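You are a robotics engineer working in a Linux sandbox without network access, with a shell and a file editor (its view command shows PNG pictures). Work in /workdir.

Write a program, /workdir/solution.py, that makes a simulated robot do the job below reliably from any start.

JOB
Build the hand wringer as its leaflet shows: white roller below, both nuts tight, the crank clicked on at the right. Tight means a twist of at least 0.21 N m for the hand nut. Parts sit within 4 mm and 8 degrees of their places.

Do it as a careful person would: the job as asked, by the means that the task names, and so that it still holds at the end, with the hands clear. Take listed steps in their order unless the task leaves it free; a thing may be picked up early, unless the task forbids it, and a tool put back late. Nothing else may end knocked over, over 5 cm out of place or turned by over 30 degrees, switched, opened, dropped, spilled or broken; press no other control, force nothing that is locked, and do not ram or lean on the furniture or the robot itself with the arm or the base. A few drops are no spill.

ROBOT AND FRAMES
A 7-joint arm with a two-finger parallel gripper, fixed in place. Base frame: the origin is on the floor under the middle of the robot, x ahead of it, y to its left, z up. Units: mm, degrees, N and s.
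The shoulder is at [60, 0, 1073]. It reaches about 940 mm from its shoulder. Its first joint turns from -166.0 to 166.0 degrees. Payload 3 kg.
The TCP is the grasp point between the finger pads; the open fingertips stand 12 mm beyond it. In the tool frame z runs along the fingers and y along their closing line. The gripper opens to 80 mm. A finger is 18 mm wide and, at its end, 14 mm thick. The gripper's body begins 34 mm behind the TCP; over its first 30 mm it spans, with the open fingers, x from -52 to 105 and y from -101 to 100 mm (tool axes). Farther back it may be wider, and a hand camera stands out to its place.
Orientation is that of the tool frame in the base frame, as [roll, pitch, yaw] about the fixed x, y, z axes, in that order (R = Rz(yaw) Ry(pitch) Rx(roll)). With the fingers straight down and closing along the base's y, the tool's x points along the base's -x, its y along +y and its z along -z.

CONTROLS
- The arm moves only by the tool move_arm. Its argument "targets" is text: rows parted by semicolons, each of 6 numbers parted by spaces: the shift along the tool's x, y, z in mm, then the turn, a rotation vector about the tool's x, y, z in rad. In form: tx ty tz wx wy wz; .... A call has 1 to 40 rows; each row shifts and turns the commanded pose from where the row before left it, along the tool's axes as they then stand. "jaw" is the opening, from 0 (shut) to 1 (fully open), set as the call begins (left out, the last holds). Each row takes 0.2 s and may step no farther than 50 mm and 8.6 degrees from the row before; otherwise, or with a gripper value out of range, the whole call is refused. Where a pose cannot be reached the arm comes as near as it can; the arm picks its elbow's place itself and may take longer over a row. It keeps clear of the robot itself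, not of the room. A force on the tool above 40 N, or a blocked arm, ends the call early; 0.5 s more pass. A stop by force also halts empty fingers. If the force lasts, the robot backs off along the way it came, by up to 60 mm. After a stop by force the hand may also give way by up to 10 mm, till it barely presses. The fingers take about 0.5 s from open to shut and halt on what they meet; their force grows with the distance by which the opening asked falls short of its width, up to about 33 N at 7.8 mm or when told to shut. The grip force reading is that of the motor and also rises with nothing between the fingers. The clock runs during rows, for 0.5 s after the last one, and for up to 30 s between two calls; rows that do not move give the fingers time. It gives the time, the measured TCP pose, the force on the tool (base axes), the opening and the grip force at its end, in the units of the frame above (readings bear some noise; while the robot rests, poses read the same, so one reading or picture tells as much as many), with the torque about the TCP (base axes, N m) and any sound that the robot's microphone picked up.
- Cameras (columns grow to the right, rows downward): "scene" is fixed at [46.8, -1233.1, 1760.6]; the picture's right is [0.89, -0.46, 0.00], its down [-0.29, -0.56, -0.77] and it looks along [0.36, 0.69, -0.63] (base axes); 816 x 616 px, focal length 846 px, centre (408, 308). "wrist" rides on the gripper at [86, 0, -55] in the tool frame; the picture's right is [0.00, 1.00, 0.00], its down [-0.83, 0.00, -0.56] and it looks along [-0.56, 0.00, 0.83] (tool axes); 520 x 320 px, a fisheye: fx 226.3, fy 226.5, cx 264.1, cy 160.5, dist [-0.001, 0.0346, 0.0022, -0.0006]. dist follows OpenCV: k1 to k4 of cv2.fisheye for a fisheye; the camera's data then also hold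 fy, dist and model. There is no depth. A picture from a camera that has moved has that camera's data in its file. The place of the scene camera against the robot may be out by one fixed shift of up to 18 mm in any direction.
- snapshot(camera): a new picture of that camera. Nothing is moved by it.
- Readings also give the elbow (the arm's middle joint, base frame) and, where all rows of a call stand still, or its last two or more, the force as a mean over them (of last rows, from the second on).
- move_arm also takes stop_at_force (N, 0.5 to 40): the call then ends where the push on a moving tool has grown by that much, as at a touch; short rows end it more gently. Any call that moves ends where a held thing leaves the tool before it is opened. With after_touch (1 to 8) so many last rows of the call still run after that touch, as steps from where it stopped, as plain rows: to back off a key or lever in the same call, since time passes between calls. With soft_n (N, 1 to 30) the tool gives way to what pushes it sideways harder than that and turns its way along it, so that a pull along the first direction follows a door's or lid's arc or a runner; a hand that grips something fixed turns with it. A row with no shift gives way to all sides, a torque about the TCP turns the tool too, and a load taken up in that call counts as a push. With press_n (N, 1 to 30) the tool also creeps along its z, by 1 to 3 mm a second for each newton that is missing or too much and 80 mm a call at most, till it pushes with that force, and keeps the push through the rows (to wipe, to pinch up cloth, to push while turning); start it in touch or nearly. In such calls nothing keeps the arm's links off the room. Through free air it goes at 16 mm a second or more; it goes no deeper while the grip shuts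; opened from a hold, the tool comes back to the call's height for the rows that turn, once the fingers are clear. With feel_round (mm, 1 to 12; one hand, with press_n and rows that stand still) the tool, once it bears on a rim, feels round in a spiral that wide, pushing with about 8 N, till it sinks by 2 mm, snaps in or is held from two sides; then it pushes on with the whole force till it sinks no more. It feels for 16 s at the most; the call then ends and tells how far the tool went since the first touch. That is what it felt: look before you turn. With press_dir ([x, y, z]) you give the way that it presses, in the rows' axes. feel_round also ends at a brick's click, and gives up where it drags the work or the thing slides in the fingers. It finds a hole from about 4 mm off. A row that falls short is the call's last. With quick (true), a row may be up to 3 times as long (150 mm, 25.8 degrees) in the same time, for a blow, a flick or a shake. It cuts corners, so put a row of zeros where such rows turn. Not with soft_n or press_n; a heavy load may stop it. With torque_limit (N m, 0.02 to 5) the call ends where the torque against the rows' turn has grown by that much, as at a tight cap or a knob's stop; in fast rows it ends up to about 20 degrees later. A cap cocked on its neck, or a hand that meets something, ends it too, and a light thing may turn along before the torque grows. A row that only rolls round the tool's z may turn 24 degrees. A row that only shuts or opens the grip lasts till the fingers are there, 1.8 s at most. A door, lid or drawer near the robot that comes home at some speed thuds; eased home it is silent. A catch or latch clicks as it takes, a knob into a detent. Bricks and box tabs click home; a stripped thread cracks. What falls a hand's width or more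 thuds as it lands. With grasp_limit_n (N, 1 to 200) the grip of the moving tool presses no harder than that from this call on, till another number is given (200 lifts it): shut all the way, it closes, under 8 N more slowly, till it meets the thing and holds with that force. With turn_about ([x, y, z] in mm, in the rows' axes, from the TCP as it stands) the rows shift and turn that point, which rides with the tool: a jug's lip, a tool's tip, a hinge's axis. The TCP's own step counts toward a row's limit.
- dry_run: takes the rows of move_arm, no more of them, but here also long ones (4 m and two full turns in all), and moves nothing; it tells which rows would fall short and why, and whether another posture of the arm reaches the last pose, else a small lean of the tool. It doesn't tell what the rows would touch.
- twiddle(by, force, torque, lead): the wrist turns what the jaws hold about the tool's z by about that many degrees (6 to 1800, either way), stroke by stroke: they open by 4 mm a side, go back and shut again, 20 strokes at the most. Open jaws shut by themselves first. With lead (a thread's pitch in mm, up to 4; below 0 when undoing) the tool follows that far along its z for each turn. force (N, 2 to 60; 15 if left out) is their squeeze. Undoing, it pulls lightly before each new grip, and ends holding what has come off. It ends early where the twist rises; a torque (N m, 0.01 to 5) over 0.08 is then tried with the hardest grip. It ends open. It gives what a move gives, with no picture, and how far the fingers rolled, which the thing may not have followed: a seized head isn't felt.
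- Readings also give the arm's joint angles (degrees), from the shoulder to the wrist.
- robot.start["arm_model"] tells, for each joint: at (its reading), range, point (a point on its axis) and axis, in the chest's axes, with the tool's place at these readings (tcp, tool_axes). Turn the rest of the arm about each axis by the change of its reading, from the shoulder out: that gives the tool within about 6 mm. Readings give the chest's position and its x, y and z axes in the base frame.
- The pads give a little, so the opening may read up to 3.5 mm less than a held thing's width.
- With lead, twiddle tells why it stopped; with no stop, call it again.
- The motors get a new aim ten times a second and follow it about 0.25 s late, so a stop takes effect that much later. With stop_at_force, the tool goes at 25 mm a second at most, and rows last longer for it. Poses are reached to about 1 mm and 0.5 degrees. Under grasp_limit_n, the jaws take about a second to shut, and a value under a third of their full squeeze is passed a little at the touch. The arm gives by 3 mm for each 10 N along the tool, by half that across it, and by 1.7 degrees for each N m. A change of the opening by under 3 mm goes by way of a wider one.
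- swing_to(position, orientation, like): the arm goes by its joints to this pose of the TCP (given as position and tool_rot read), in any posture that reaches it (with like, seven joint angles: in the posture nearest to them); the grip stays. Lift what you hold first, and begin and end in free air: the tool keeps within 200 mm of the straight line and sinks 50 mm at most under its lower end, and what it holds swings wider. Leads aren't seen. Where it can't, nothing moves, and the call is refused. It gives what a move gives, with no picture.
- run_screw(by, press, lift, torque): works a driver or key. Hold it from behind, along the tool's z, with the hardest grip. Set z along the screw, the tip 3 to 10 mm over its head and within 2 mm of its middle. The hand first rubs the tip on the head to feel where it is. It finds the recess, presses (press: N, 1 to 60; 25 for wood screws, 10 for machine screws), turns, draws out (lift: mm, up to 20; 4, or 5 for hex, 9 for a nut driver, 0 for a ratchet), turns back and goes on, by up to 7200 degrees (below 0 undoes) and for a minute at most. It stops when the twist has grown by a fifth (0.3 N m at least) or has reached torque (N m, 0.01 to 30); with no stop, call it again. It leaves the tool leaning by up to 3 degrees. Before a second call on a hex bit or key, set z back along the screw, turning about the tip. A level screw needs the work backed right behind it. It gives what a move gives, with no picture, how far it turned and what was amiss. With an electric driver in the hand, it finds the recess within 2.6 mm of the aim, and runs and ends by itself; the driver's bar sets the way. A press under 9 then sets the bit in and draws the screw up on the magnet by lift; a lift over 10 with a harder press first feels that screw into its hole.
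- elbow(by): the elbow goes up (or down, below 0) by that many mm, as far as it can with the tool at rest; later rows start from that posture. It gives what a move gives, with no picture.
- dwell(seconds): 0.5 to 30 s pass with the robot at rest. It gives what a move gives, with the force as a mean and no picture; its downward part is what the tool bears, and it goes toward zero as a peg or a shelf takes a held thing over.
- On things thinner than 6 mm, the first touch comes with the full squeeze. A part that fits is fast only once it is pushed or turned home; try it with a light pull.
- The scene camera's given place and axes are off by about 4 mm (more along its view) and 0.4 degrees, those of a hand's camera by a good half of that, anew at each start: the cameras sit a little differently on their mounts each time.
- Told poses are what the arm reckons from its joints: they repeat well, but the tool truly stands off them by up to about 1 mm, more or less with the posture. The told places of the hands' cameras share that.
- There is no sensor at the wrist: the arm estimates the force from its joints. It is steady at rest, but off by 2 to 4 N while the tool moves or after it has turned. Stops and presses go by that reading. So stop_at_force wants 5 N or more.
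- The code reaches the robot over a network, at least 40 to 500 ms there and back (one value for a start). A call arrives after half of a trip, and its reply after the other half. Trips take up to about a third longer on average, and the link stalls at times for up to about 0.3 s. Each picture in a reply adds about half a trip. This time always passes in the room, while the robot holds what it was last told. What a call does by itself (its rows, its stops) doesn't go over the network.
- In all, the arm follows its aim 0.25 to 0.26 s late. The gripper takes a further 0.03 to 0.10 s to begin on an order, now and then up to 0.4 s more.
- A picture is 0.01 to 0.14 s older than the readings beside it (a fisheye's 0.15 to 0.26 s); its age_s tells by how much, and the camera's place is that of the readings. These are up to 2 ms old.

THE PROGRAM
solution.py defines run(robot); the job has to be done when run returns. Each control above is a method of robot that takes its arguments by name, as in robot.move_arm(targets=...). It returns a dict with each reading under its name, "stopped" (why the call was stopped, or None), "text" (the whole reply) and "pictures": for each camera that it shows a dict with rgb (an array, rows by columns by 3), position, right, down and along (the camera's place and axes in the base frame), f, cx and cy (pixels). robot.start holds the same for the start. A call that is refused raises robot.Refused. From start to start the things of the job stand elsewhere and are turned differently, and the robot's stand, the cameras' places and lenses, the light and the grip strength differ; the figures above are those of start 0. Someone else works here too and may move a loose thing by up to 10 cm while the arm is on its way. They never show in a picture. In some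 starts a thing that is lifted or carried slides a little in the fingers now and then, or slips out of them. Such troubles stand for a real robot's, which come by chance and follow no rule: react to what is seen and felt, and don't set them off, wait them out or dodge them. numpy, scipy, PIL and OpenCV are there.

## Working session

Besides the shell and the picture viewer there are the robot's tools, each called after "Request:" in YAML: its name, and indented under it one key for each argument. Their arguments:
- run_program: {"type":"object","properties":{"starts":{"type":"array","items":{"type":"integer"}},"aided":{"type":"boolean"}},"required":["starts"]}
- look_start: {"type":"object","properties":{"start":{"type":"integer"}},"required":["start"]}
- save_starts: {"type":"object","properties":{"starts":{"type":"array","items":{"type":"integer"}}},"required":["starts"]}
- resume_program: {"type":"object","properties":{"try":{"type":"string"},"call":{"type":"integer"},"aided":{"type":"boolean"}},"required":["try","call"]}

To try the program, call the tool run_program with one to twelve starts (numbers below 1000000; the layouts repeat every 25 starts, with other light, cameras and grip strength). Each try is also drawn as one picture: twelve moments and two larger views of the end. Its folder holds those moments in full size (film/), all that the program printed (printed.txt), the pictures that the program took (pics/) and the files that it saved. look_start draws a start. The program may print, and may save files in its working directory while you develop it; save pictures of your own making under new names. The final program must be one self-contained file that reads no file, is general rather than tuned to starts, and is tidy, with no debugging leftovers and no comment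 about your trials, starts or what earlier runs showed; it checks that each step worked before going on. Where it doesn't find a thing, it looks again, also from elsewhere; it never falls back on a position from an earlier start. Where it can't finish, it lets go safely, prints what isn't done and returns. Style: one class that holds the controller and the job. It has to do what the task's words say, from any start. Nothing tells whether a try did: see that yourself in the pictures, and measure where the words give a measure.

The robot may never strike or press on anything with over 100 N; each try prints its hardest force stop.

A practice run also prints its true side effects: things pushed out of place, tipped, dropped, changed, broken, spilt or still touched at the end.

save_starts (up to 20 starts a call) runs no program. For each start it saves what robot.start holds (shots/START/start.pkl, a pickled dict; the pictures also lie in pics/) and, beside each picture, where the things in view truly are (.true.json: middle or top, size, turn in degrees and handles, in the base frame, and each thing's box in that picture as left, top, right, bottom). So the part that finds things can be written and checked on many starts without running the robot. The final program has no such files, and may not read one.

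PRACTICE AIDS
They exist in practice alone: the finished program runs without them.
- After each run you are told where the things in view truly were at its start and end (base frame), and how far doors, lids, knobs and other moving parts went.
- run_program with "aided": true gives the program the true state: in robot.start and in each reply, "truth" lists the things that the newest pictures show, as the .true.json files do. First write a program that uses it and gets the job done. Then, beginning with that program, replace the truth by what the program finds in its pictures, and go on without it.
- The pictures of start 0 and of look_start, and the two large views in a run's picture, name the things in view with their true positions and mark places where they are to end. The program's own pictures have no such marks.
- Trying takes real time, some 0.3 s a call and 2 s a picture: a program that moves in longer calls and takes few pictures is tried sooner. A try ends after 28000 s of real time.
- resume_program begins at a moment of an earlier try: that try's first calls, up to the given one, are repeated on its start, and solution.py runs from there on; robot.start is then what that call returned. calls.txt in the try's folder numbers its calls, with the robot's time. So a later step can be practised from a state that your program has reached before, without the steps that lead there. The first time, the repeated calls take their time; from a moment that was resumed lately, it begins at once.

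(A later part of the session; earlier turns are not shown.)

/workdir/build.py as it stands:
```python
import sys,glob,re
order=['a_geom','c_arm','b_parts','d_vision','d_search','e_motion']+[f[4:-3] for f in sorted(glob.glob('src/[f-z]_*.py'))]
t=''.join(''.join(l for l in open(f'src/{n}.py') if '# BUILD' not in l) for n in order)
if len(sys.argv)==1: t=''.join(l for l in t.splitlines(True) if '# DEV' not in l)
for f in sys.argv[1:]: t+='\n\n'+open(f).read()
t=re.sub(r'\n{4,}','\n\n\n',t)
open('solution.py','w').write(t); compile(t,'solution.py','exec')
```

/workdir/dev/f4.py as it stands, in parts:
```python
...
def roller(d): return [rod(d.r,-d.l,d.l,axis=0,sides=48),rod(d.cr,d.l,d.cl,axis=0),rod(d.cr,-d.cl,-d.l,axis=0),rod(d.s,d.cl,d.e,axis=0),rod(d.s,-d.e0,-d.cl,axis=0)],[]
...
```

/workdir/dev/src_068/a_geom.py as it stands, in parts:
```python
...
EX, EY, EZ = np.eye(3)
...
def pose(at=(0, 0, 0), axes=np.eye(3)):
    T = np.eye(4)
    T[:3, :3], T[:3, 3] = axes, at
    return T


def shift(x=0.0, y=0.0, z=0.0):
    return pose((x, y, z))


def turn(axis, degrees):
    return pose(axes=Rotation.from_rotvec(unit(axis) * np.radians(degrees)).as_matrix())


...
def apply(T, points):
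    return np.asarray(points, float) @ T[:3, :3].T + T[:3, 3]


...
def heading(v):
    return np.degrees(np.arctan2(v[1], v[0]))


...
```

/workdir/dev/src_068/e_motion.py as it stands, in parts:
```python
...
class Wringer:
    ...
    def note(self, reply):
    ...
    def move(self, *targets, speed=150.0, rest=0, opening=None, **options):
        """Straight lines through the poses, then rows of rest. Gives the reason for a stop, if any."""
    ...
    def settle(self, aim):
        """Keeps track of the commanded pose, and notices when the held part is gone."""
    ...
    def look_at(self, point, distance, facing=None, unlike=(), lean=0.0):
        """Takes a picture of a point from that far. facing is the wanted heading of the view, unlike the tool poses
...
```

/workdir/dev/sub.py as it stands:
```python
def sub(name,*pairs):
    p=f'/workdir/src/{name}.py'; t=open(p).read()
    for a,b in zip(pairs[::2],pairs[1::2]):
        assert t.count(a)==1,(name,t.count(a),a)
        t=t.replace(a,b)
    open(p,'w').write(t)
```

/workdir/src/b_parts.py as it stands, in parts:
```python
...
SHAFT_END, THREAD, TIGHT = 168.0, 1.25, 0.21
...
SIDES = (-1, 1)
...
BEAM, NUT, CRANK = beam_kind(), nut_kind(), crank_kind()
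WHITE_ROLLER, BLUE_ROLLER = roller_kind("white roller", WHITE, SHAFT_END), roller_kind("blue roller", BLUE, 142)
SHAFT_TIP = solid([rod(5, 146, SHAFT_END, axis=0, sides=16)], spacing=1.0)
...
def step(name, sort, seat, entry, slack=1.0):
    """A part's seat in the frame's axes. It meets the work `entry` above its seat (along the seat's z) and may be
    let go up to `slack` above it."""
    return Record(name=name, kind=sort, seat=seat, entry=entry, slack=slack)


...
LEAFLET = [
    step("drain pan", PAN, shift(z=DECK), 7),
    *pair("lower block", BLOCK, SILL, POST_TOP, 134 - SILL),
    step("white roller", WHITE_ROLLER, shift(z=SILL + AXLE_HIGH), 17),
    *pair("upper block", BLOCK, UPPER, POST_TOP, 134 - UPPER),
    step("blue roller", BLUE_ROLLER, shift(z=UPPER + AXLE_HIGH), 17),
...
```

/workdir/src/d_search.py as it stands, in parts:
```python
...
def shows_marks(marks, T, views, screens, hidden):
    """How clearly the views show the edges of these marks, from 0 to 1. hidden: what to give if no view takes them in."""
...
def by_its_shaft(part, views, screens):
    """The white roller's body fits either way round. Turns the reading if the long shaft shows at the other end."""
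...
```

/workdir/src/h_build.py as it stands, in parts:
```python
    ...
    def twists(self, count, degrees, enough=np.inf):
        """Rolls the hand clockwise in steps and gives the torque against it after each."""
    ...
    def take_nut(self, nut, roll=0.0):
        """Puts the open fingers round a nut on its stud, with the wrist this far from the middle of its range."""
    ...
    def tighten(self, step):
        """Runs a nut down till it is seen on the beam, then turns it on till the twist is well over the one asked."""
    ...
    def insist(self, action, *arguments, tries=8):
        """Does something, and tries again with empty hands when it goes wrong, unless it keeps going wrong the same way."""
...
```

Request:
resume_program:
  try: "071_start622"
  call: 230

```text
start 622: the program ran to its end; ended at 709 s after 45 calls; force stops 0; side effects: none; picture: runs/072_start622/film.png
truly, at the start (base frame, mm): drain pan middle [418.0, 678.0, 752.0], turned -36.0 degrees; bearing block middle [262.0, 468.0, 762.0], turned 113.0 degrees; bearing block middle [364.0, 588.0, 762.0], turned 141.0 degrees; bearing block middle [528.0, 685.0, 750.0], turned 121.0 degrees; bearing block middle [187.0, 544.0, 762.0], turned -124.0 degrees; pressure pad middle [487.0, 555.0, 755.0], turned 103.0 degrees; buffer middle [294.0, 601.0, 752.0], turned -104.0 degrees; pressure pad middle [380.0, 476.0, 755.0], turned -160.0 degrees; buffer middle [235.0, 422.0, 740.0], turned -92.0 degrees; drive roller middle [528.0, 326.0, 765.0], turned 45.0 degrees; top roller middle [466.0, 282.0, 765.0], turned 45.0 degrees; top beam middle [894.0, 32.0, 745.0], turned -117.0 degrees; hand nut middle [754.0, 223.0, 750.0], turned -7.0 degrees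; hand nut middle [839.0, 274.0, 750.0], turned -7.0 degrees; crank middle [722.0, 167.0, 771.0], turned -45.0 degrees; wringer board middle [551.0, 367.0, 747.0], turned -45.0 degrees
truly, at the end (base frame, mm): drain pan middle [418.0, 678.0, 752.0], turned -36.0 degrees; bearing block middle [262.0, 468.0, 762.0], turned 113.0 degrees; bearing block middle [364.0, 588.0, 762.0], turned 141.0 degrees; bearing block middle [513.0, 775.0, 750.0], turned 112.0 degrees; bearing block middle [187.0, 544.0, 762.0], turned -124.0 degrees; pressure pad middle [241.0, 622.0, 755.0], turned -105.0 degrees; buffer middle [294.0, 601.0, 752.0], turned -104.0 degrees; pressure pad middle [268.0, 537.0, 755.0], turned -165.0 degrees; buffer middle [235.0, 422.0, 740.0], turned -92.0 degrees; drive roller middle [528.0, 326.0, 765.0], turned 45.0 degrees; top roller middle [466.0, 282.0, 765.0], turned 45.0 degrees; top beam middle [611.0, 427.0, 908.0], turned 135.0 degrees; hand nut middle [508.0, 501.0, 923.0], turned 8.0 degrees; hand nut middle [839.0, 274.0, 750.0], turned -7.0 degrees; crank middle [722.0, 167.0, 771.0], turned -45.0 degrees; wringer frame middle [611.0, 427.0, 835.0], turned -45.0 degrees
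46 0.1 3 w 46.2 46.2 ang 3.3 tq -0.09 0.1 stopped in row 3: the torque grew by the amount asked; the commanded pose is now the measured one
46 0.15 3 w 46.2 46.2 ang 75.3 tq 0.01 -0.11 None
46 0.2 3 w 46.2 46.2 ang 75.4 tq 0.06 -0.18 None
46 0.25 3 w 46.2 46.2 ang 75.2 tq -0.02 -0.16 None
0 0.3 3 w 32.0 31.6 ang 74.5 tq 0.12 0.11 None
0 0.35 3 w 32.5 31.6 ang 74.5 tq 0.14 -0.08 None
0 0.4 3 w 32.5 31.6 ang 74.9 tq -0.23 0.03 None
0 0.5 3 w 32.5 31.6 ang 75.2 tq -0.13 -0.22 None
0 0.4 7 w 32.5 32.1 ang 70.3 tq 0.18 -0.14 None
0 0.5 7 w 32.5 32.1 ang 70.1 tq 0.0 -0.18 None
twiddle 0.3 None 90.0 time_s: 693.5
twiddle 0.4 None 90.0 time_s: 705.6
```

```bash
cd /workdir && for f in runs/0[2-7]*/log.txt; do t=$(grep '^twist' $f | awk '{printf "%s ", $2}'); g=$(grep -B14 '^twist' $f | grep -o ' g [0-9.]*' | head -1); [ -n "$t" ] && echo "$g $(basename $(dirname $f)) $t"; done | sort -k2 -n | cut -c1-110 | awk 'NR<12 || NR%4==0'
cat > dev/tq.py <<'E'
def EXPERIMENT(w):
    w.note(w.robot.r.dwell(seconds=0.5)); w.aim = w.tool
    if not any('nut' in n for n in w.built):
        w.insist(w.put_in, next(s for s in LEAFLET if s.kind is WHITE_ROLLER), tries=3)
        return
    start = w.aim
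    def yaw(what):
        r = w.robot.snapshot(camera='wrist')
        t = [t for t in r['truth'] if 'nut' in t['name'] and t['centre'][2] > 900]
        print(what, [(x['yaw'], x['centre']) for x in t], [x['yaw'] for x in r['truth'] if 'beam' in x['name']])
    w.move(start @ turn(EZ, 24)); w.move(rest=3, opening=0); yaw('before')
    out = []
    for k in range(36):
        w.move(w.aim @ turn(EZ, 1.6)); out.append((w.reply['ft_torque'][2], w.width))
    print(np.array(out).T); yaw('slow')
    def roll(deg, n, **k):
        w.note(w.robot.move_arm(targets='; '.join(['0 0 0 0 0 %.5f' % np.radians(deg)] * n), **k)); w.settle(w.tool)
    for deg, n, k in ((7, 16, {}), (23, 5, {}), (23, 5, {}), (25, 5, dict(quick=True)), (60, 2, dict(quick=True)), (60, 2, dict(quick=True))):
        w.move(rest=2, opening=46); w.move(start); w.move(rest=3, opening=0)
        try: roll(deg, n, **k)
        except w.robot.Refused as e: print('refused', e); continue
        yaw((deg, k, w.reply['stopped']))
    w.move(rest=2, opening=46); w.move(shift(z=22) @ start); w.move(rest=3, opening=22)
    w.move(shift(z=8) @ start, stop_at_force=8, speed=15); print('touch at', w.tool[2, 3] - start[2, 3])
    w.move(rest=5, press_n=30); roll(7, 14, press_n=30); print(w.reply['contact_force'], w.reply['ft_torque']); yaw('top')
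E
python build.py dev/harness.py dev/tq.py
```

```text
 g 19.80 024_start105 0.09 0.24 0.30 0.38 0.30 0.11 0.32 0.36 
 g 20.00 023_start105 0.07 0.27 0.21 0.16 0.34 0.32 0.22 0.22 0.33 0.34 0.05 0.33 0.41 
 g 21.20 071_start622 0.21 0.21 0.23 
 g 21.30 021_start13 0.05 0.14 0.45 0.18 0.37 0.39 
 g 21.70 023_start121 -0.04 0.28 0.42 0.34 0.01 0.25 0.28 0.34 0.43 
 g 21.70 068_start553 0.38 0.43 0.05 0.45 
 g 22.80 020_start15 0.16 0.53 0.11 0.60 
 g 23.40 033_start212 0.19 0.09 0.45 0.16 0.37 0.41 
 g 23.70 059_start541 0.12 0.48 0.41 0.58 
 g 24.00 021_start42 0.12 0.58 0.15 0.47 
 g 24.70 033_start222 0.29 0.46 0.04 0.37 0.39 
 g 24.90 023_start112 0.04 0.46 0.01 0.46 
 g 27.20 020_start24 0.30 0.54 0.60 
 g 28.10 068_start557 0.50 0.54 
 g 29.10 020_start6 0.54 0.02 0.55 
 g 30.70 021_start18 -0.01 0.31 0.32 0.30 0.46 0.43 0.39 
 g 32.80 021_start27 0.06 0.55 0.07 0.56 
 g 35.40 033_start206 0.67 0.16 0.60 
 g 38.20 021_start22 0.49 0.08 0.43 0.56 
 g 40.00 033_start207 0.41 0.48 0.58 
 g 41.50 023_start116 0.10 0.57 0.10 0.52 
 g 42.70 033_start205 0.17 0.56 0.23 0.59 
 g 45.30 021_start29 0.72 0.21 0.55 
```

Request:
resume_program:
  try: "071_start622"
  call: 230
  aided: true

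```text
start 622: the program ran to its end; ended at 675 s after 76 calls; force stops 0; side effects: none; picture: runs/073_start622/film.png
truly, at the start (base frame, mm): drain pan middle [418.0, 678.0, 752.0], turned -36.0 degrees; bearing block middle [262.0, 468.0, 762.0], turned 113.0 degrees; bearing block middle [364.0, 588.0, 762.0], turned 141.0 degrees; bearing block middle [528.0, 685.0, 750.0], turned 121.0 degrees; bearing block middle [187.0, 544.0, 762.0], turned -124.0 degrees; pressure pad middle [487.0, 555.0, 755.0], turned 103.0 degrees; buffer middle [294.0, 601.0, 752.0], turned -104.0 degrees; pressure pad middle [380.0, 476.0, 755.0], turned -160.0 degrees; buffer middle [235.0, 422.0, 740.0], turned -92.0 degrees; drive roller middle [528.0, 326.0, 765.0], turned 45.0 degrees; top roller middle [466.0, 282.0, 765.0], turned 45.0 degrees; top beam middle [894.0, 32.0, 745.0], turned -117.0 degrees; hand nut middle [754.0, 223.0, 750.0], turned -7.0 degrees; hand nut middle [839.0, 274.0, 750.0], turned -7.0 degrees; crank middle [722.0, 167.0, 771.0], turned -45.0 degrees; wringer board middle [551.0, 367.0, 747.0], turned -45.0 degrees
truly, at the end (base frame, mm): drain pan middle [419.0, 678.0, 752.0], turned -36.0 degrees; bearing block middle [262.0, 468.0, 762.0], turned 113.0 degrees; bearing block middle [365.0, 588.0, 762.0], turned 141.0 degrees; bearing block middle [513.0, 775.0, 750.0], turned 112.0 degrees; bearing block middle [187.0, 545.0, 762.0], turned -124.0 degrees; pressure pad middle [242.0, 622.0, 755.0], turned -105.0 degrees; buffer middle [295.0, 601.0, 752.0], turned -104.0 degrees; pressure pad middle [269.0, 537.0, 755.0], turned -165.0 degrees; buffer middle [235.0, 422.0, 740.0], turned -92.0 degrees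; drive roller middle [529.0, 326.0, 765.0], turned 45.0 degrees; top roller middle [466.0, 282.0, 765.0], turned 45.0 degrees; top beam middle [604.0, 451.0, 908.0], turned 126.0 degrees; hand nut middle [513.0, 540.0, 923.0], turned -7.0 degrees; hand nut middle [840.0, 274.0, 750.0], turned -7.0 degrees; crank middle [723.0, 168.0, 771.0], turned -45.0 degrees; wringer frame middle [603.0, 452.0, 835.0], turned -54.0 degrees
before [(61.0, [508.0, 501.0, 923.0])] [135.0]
[[-0.02 -0.1  -0.05 -0.04 -0.09 -0.03 -0.12 -0.2  -0.08 -0.12 -0.08 -0.09 -0.19 -0.1  -0.05 -0.09 -0.08 -0.09 -0.05 -0.05 -0.07  0.05  0.08 -0.03  0.11  0.12  0.08  0.06  0.2   0.21  0.12  0.23  0.2   0.21  0.06  0.06]
 [31.6  31.6  31.6  31.6  31.6  31.6  31.6  31.6  31.6  31.6  31.6  31.6  31.6  31.6  31.6  31.6  31.6  31.6  31.6  31.6  31.6  31.6  31.6  31.6  31.6  31.6  31.6  31.6  31.6  31.6  31.6  31.6  31.8  32.   32.1  32.1 ]]
slow [(11.0, [508.0, 501.0, 923.0])] [135.0]
(7, {}, None) [(10.0, [508.0, 501.0, 923.0])] [135.0]
(23, {}, None) [(7.0, [509.0, 502.0, 923.0])] [135.0]
(23, {}, None) [(5.0, [508.0, 502.0, 923.0])] [135.0]
(25, {'quick': True}, 'stopped in row 5: the held thing left the tool; the commanded pose is now the measured one') [(-3.0, [530.0, 510.0, 923.0])] [130.0]
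refused row 1 steps farther than a row can; nothing moved
refused row 1 steps farther than a row can; nothing moved
touch at 13.899999999999977
[2.5, 0.8, -0.1] [-0.16, -0.01, -0.17]
top [(-7.0, [513.0, 540.0, 923.0])] [126.0]
```

```bash
cd /workdir && python - <<'E'
import sys; sys.path.insert(0,'/workdir/dev')
from sub import sub
sub('h_build','''    def twists(self, count, degrees, enough=np.inf):
        """Rolls the hand clockwise in steps and gives the torque against it after each."""
        torques = []
        while len(torques) < count and max(torques, default=0) < enough:
            self.move(self.aim @ turn(EZ, degrees))
            torques.append(self.reply["ft_torque"][2])
''','''    def twists(self, idle):
        """Rolls the hand clockwise in steps and gives the torque against it after each, less what the idle hand reads."""
        torques = []
        while len(torques) < len(idle) and max(torques, default=0) < 2.8 * TIGHT:
            self.move(self.aim @ turn(EZ, 5))
            torques.append(self.reply["ft_torque"][2] - idle[len(torques)])
''','''            self.take_nut(self.built[step.name], -40)
            start = self.aim
            for _ in range(4):
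                idle = self.twists(6, 4).mean()
                self.move(rest=3, opening=0)
                felt.append(np.sort(self.twists(12, 5, idle + 2.8 * TIGHT) - idle)[-2:].mean())
''','''            self.take_nut(self.built[step.name], -30)
            start, steps = self.aim, np.arange(12)
            idle = np.polyval(np.polyfit(steps, self.twists(0 * steps), 1), steps)
            for _ in range(6):
                self.move(start)
                self.move(rest=3, opening=0)
                felt.append(np.sort(self.twists(idle))[-2:].mean())
''','''((1, 2.1), (2, 1.5), (3, 1.3))):''','''((1, 2.1), (2, 1.5), (3, 1.3), (5, 1.1))):''',
'''                    return
                self.move(start)
''','''                    return
''')
E
cat > dev/tq.py <<'E'
def EXPERIMENT(w):
    w.note(w.robot.r.dwell(seconds=0.5)); w.aim = w.tool
    if not any('nut' in n for n in w.built):
        w.insist(w.put_in, next(s for s in LEAFLET if s.kind is WHITE_ROLLER), tries=3)
        return
    w.move(shift(z=30) @ w.aim)
    w.tighten(next(s for s in LEAFLET if s.kind is NUT))
E
python build.py dev/harness.py dev/tq.py
```

```text
(no output)
```

Request:
resume_program:
  try: "071_start622"
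  call: 230
  aided: true

```text
start 622: the program ran to its end; ended at 656 s after 60 calls; force stops 0; side effects: none; picture: runs/074_start622/film.png
truly, at the start (base frame, mm): drain pan middle [418.0, 678.0, 752.0], turned -36.0 degrees; bearing block middle [262.0, 468.0, 762.0], turned 113.0 degrees; bearing block middle [364.0, 588.0, 762.0], turned 141.0 degrees; bearing block middle [528.0, 685.0, 750.0], turned 121.0 degrees; bearing block middle [187.0, 544.0, 762.0], turned -124.0 degrees; pressure pad middle [487.0, 555.0, 755.0], turned 103.0 degrees; buffer middle [294.0, 601.0, 752.0], turned -104.0 degrees; pressure pad middle [380.0, 476.0, 755.0], turned -160.0 degrees; buffer middle [235.0, 422.0, 740.0], turned -92.0 degrees; drive roller middle [528.0, 326.0, 765.0], turned 45.0 degrees; top roller middle [466.0, 282.0, 765.0], turned 45.0 degrees; top beam middle [894.0, 32.0, 745.0], turned -117.0 degrees; hand nut middle [754.0, 223.0, 750.0], turned -7.0 degrees; hand nut middle [839.0, 274.0, 750.0], turned -7.0 degrees; crank middle [722.0, 167.0, 771.0], turned -45.0 degrees; wringer board middle [551.0, 367.0, 747.0], turned -45.0 degrees
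truly, at the end (base frame, mm): drain pan middle [418.0, 678.0, 752.0], turned -36.0 degrees; bearing block middle [262.0, 468.0, 762.0], turned 113.0 degrees; bearing block middle [364.0, 588.0, 762.0], turned 141.0 degrees; bearing block middle [513.0, 775.0, 750.0], turned 112.0 degrees; bearing block middle [187.0, 544.0, 762.0], turned -124.0 degrees; pressure pad middle [241.0, 622.0, 755.0], turned -105.0 degrees; buffer middle [294.0, 601.0, 752.0], turned -104.0 degrees; pressure pad middle [268.0, 537.0, 755.0], turned -165.0 degrees; buffer middle [235.0, 422.0, 740.0], turned -92.0 degrees; drive roller middle [528.0, 326.0, 765.0], turned 45.0 degrees; top roller middle [466.0, 282.0, 765.0], turned 45.0 degrees; top beam middle [612.0, 427.0, 908.0], turned 135.0 degrees; hand nut middle [508.0, 501.0, 923.0], turned 11.0 degrees; hand nut middle [839.0, 274.0, 750.0], turned -7.0 degrees; crank middle [722.0, 167.0, 771.0], turned -45.0 degrees; wringer frame middle [611.0, 427.0, 835.0], turned -45.0 degrees
```

Request:
resume_program:
  try: "070_start624"
  call: 170
  aided: true

```text
start 624: the program ran to its end; ended at 356 s after 3 calls; force stops 0; side effects: none; picture: runs/075_start624/film.png
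truly, at the start (base frame, mm): drain pan middle [381.0, 480.0, 752.0], turned -45.0 degrees; bearing block middle [275.0, 569.0, 762.0], turned -103.0 degrees; bearing block middle [243.0, 324.0, 762.0], turned -127.0 degrees; bearing block middle [373.0, 401.0, 762.0], turned -144.0 degrees; bearing block middle [96.0, 379.0, 762.0], turned 162.0 degrees; pressure pad middle [267.0, 421.0, 755.0], turned -134.0 degrees; buffer middle [204.0, 293.0, 752.0], turned -146.0 degrees; pressure pad middle [150.0, 465.0, 751.0], turned 87.0 degrees; buffer middle [349.0, 310.0, 752.0], turned -25.0 degrees; drive roller middle [493.0, 149.0, 765.0], turned 45.0 degrees; top roller middle [431.0, 105.0, 765.0], turned 45.0 degrees; top beam middle [882.0, -73.0, 748.0], turned 79.0 degrees; hand nut middle [741.0, 146.0, 750.0], turned -20.0 degrees; hand nut middle [764.0, 11.0, 750.0], turned 174.0 degrees; crank middle [689.0, -43.0, 771.0], turned 37.0 degrees; wringer board middle [515.0, 190.0, 747.0], turned -45.0 degrees
truly, at the end (base frame, mm): drain pan middle [576.0, 250.0, 766.0], turned -44.0 degrees; bearing block middle [275.0, 569.0, 762.0], turned -103.0 degrees; bearing block middle [664.0, 162.0, 807.0], turned -45.0 degrees; bearing block middle [487.0, 339.0, 807.0], turned 135.0 degrees; bearing block middle [96.0, 379.0, 762.0], turned 162.0 degrees; pressure pad middle [267.0, 421.0, 755.0], turned -134.0 degrees; buffer middle [204.0, 293.0, 752.0], turned -146.0 degrees; pressure pad middle [150.0, 466.0, 750.0], turned 87.0 degrees; buffer middle [349.0, 310.0, 752.0], turned -25.0 degrees; drive roller middle [566.0, 261.0, 820.0], turned -135.0 degrees; top roller middle [431.0, 105.0, 765.0], turned 45.0 degrees; top beam middle [882.0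, -73.0, 748.0], turned 78.0 degrees; hand nut middle [741.0, 146.0, 750.0], turned -20.0 degrees; crank middle [689.0, -43.0, 771.0], turned 37.0 degrees; wringer frame middle [576.0, 250.0, 835.0], turned -45.0 degrees; wringer board middle [516.0, 190.0, 747.0], turned -45.0 degrees
```

```bash
cd /workdir; grep 'torques\|^twist\|twidd' runs/074*/log.txt | cut -c1-150; grep 'white\|face\|TROUBLE\|plan' runs/075*/log.txt | cut -c1-150
```

```text
   c238 t603 twidd by=360 lead=1.25 torque=0.21 [-125.2 -20.6 187.1] F [0.14 -0.14 1.10] w 50.70 {'stopped': 'the twist at the wrist rose to the torqu
   torques [0.08 -0.12 0.01 -0.06 -0.02 -0.18 -0.09 -0.16 -0.21 -0.12 -0.14 -0.25]
   torques [0.22 0.14 0.10 -0.06 0.08 0.38 0.41 0.28 0.22 0.15 0.11 -0.02]
twist 0.40 [0.01 -0.01 -0.03 -0.05 -0.07 -0.09 -0.12 -0.14 -0.16 -0.18 -0.20 -0.22]
   torques [0.41 0.32 0.02 0.22 0.01 -0.03 0.36 0.30 0.24 0.25 0.12 0.17]
twist 0.38 [0.01 -0.01 -0.03 -0.05 -0.07 -0.09 -0.12 -0.14 -0.16 -0.18 -0.20 -0.22]
   face [0.24]
   face []
 #1 built white roller [-0.23 0.20 77.8 -0.00 0.41 -0.25] score 0.54 pics [0]
```

```bash
cd /workdir && python - <<'E'
import sys; sys.path.insert(0,'/workdir/dev')
from sub import sub
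sub('h_build','''        part = by_its_shaft(Record(kind=sort, pose=readings[best], score=scores[best], tipped=True), views, screens)
        mark = sort.middle if sort.rolls else np.zeros(3)
        part.offset = apply(inv(seat) @ part.pose, mark) - mark
''','''        offset = (inv(seat) @ readings[best])[:3, 3]
        part = Record(kind=sort, pose=readings[best], score=scores[best], tipped=True, offset=offset)
''','''    def confirm(self, step):
''','''    def is_reversed(self, roller, views):
        """Whether the white roller has its long shaft at the left. Looks at both its ends if the views leave doubt."""
        screens = self.screens(roller.pose[:3, 3], roller)
        if shows_marks(SHAFT_TIP, roller.pose, views, screens, 0) < 0.35:
            ends = [apply(roller.pose, s * SHAFT_END * EX) for s in SIDES]
            by_its_shaft(roller, [self.look_at(end, 220, heading(self.frame[:3, 1])) for end in ends], screens)
        return roller.pose[:3, 0] @ self.frame[:3, 0] < 0

    def confirm(self, step):
''','''                self.built[step.name] = part
                return
        del''','''                self.built[step.name] = part
                if step.kind is WHITE_ROLLER and self.is_reversed(part, views):
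                    break
                return
        del''')
E
python build.py dev/harness.py dev/tq.py
```

```text
(no output)
```

Request:
resume_program:
  try: "070_start624"
  call: 170
  aided: true

```text
start 624: the program ran to its end; ended at 457 s after 57 calls; force stops 0; side effects: none; picture: runs/076_start624/film.png
truly, at the start (base frame, mm): drain pan middle [381.0, 480.0, 752.0], turned -45.0 degrees; bearing block middle [275.0, 569.0, 762.0], turned -103.0 degrees; bearing block middle [243.0, 324.0, 762.0], turned -127.0 degrees; bearing block middle [373.0, 401.0, 762.0], turned -144.0 degrees; bearing block middle [96.0, 379.0, 762.0], turned 162.0 degrees; pressure pad middle [267.0, 421.0, 755.0], turned -134.0 degrees; buffer middle [204.0, 293.0, 752.0], turned -146.0 degrees; pressure pad middle [150.0, 465.0, 751.0], turned 87.0 degrees; buffer middle [349.0, 310.0, 752.0], turned -25.0 degrees; drive roller middle [493.0, 149.0, 765.0], turned 45.0 degrees; top roller middle [431.0, 105.0, 765.0], turned 45.0 degrees; top beam middle [882.0, -73.0, 748.0], turned 79.0 degrees; hand nut middle [741.0, 146.0, 750.0], turned -20.0 degrees; hand nut middle [764.0, 11.0, 750.0], turned 174.0 degrees; crank middle [689.0, -43.0, 771.0], turned 37.0 degrees; wringer board middle [515.0, 190.0, 747.0], turned -45.0 degrees
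truly, at the end (base frame, mm): drain pan middle [576.0, 250.0, 766.0], turned -44.0 degrees; bearing block middle [275.0, 569.0, 762.0], turned -103.0 degrees; bearing block middle [664.0, 162.0, 807.0], turned -45.0 degrees; bearing block middle [488.0, 339.0, 807.0], turned 135.0 degrees; bearing block middle [96.0, 379.0, 762.0], turned 162.0 degrees; pressure pad middle [267.0, 421.0, 755.0], turned -134.0 degrees; buffer middle [204.0, 293.0, 752.0], turned -146.0 degrees; pressure pad middle [150.0, 466.0, 750.0], turned 87.0 degrees; buffer middle [349.0, 310.0, 752.0], turned -25.0 degrees; drive roller middle [586.0, 240.0, 820.0], turned 45.0 degrees; top roller middle [431.0, 105.0, 765.0], turned 45.0 degrees; top beam middle [882.0, -73.0, 748.0], turned 78.0 degrees; hand nut middle [741.0, 146.0, 750.0], turned -20.0 degrees; hand nut middle [764.0, 11.0, 750.0], turned 174.0 degrees; crank middle [689.0, -43.0, 771.0], turned 37.0 degrees; wringer frame middle [576.0, 250.0, 835.0], turned -45.0 degrees
Trying again: the white roller is not seen in its place.
```

```bash
cd /workdir; grep 'white\|face\|TROUBLE\|plan' runs/076*/log.txt | cut -c1-150
```

```text
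 #1 built white roller [-0.19 0.19 77.8 -0.00 0.41 -0.24] score 0.55 pics [0]
   face [0.13]
   face [0.13]
   face [0.61]
TROUBLE the white roller is not seen in its place
 #2 kept white roller [-1.52 0.06 77.8 -0.09 0.12 179.8] score 0.62 pics [3, 4]
   face [0.54]
   face []
plan 4.19 grip [6.50 -0.00 2.00 180.0 0.00 180.0] skew [0.00 0.00 0.00] open 58 direct True change 1.35 0.55
 #3 held white roller [-1.07 0.22 122.8 -0.22 0.27 179.9] score 0.50 pics [5]
 #4 held white roller [0.27 0.49 106.7 0.01 -0.16 -0.13] score 0.33 pics [6]
 #6 held white roller [-0.58 -0.12 78.2 0.02 0.05 0.21] score 0.33 pics [7]
 #8 built white roller [0.10 0.07 77.9 -0.00 0.21 0.18] score 0.62 pics [8]
   face [0.27]
   face [0.55]
   face [0.17]
```

```bash
cd /workdir && python build.py && cp solution.py dev/final_077.py && rm -rf dev/src_077 && cp -r src dev/src_077 && python -c "import solution" && diff dev/final_069.py solution.py; grep -c 'DEV\|LOG(\|truth' solution.py; awk 'length>130' solution.py | wc -l
```

```text
451a452
> SHAFT_TIP = solid([rod(5, 146, SHAFT_END, axis=0, sides=16)], spacing=1.0)
993,994c994,995
< def shows_face(sort, T, views):
<     """How clearly the views show the marks on a flat part's face, from 0 to 1."""
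---
> def shows_marks(marks, T, views, screens, hidden):
>     """How clearly the views show the edges of these marks, from 0 to 1. hidden: what to give if no view takes them in."""
997c998
<         line = outline(sort.face, T, view, [(sort.body, T)])
---
>         line = outline(marks, T, view, screens)
1003c1004,1013
<     return np.mean(shown or 1)
---
>     return np.mean(shown or hidden)
> 
> 
> def by_its_shaft(part, views, screens):
>     """The white roller's body fits either way round. Turns the reading if the long shaft shows at the other end."""
>     if part.kind is WHITE_ROLLER:
>         poses = part.pose, part.pose @ turn(EZ, 180)
>         here, there = (shows_marks(SHAFT_TIP, T, views, [(BLUE_ROLLER.body, T), *screens], 0.3) for T in poses)
>         part.pose = poses[int(there > here + 0.08)]
>     return part
1011c1021,1022
<         if (shows_face(sort, max(part.pose, other, key=lambda T: T[2, 2]), views) > 0.38) == (part.pose[2, 2] > 0):
---
>         upright = max(part.pose, other, key=lambda T: T[2, 2])
>         if (shows_marks(sort.face, upright, views, [(sort.body, upright)], 1) > 0.38) == (part.pose[2, 2] > 0):
1345c1356
<                 self.loose.append(part)
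---
>                 self.loose.append(by_its_shaft(part, views, self.screens(part.pose[:3, 3])))
1377c1388,1389
<             fresh.pose = min((fresh.pose @ same for same in part.kind.alike), key=lambda T: gap(T, part.pose)[1])
---
>             alike = HALF_TURNS if part.kind.rolls else part.kind.alike
>             fresh.pose = min((fresh.pose @ same for same in alike), key=lambda T: gap(T, part.pose)[1])
1379c1391
<         vars(part).update(vars(by_its_face(kept, views, screens)))
---
>         vars(part).update(vars(by_its_shaft(by_its_face(kept, views, screens), views, screens)))
1985a1998,2005
>     def is_reversed(self, roller, views):
>         """Whether the white roller has its long shaft at the left. Looks at both its ends if the views leave doubt."""
>         screens = self.screens(roller.pose[:3, 3], roller)
>         if shows_marks(SHAFT_TIP, roller.pose, views, screens, 0) < 0.35:
>             ends = [apply(roller.pose, s * SHAFT_END * EX) for s in SIDES]
>             by_its_shaft(roller, [self.look_at(end, 220, heading(self.frame[:3, 1])) for end in ends], screens)
>         return roller.pose[:3, 0] @ self.frame[:3, 0] < 0
> 
2000a2021,2022
>                 if step.kind is WHITE_ROLLER and self.is_reversed(part, views):
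>                     break
2023,2024c2045,2046
<     def twists(self, count, degrees, enough=np.inf):
<         """Rolls the hand clockwise in steps and gives the torque against it after each."""
---
>     def twists(self, idle):
>         """Rolls the hand clockwise in steps and gives the torque against it after each, less what the idle hand reads."""
2026,2028c2048,2050
<         while len(torques) < count and max(torques, default=0) < enough:
<             self.move(self.aim @ turn(EZ, degrees))
<             torques.append(self.reply["ft_torque"][2])
---
>         while len(torques) < len(idle) and max(torques, default=0) < 2.8 * TIGHT:
>             self.move(self.aim @ turn(EZ, 5))
>             torques.append(self.reply["ft_torque"][2] - idle[len(torques)])
2057,2060c2079,2083
<             self.take_nut(self.built[step.name], -40)
<             start = self.aim
<             for _ in range(4):
<                 idle = self.twists(6, 4).mean()
---
>             self.take_nut(self.built[step.name], -30)
>             start, steps = self.aim, np.arange(12)
>             idle = np.polyval(np.polyfit(steps, self.twists(0 * steps), 1), steps)
>             for _ in range(6):
>                 self.move(start)
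2062c2085
<                 felt.append(np.sort(self.twists(12, 5, idle + 2.8 * TIGHT) - idle)[-2:].mean())
---
>                 felt.append(np.sort(self.twists(idle))[-2:].mean())
2064c2087
<                 if any(min(felt[-strokes:]) > margin * TIGHT for strokes, margin in ((1, 2.1), (2, 1.5), (3, 1.3))):
---
>                 if any(min(felt[-strokes:]) > margin * TIGHT for strokes, margin in ((1, 2.1), (2, 1.5), (3, 1.3), (5, 1.1))):
2067d2089
<                 self.move(start)
0
0
```

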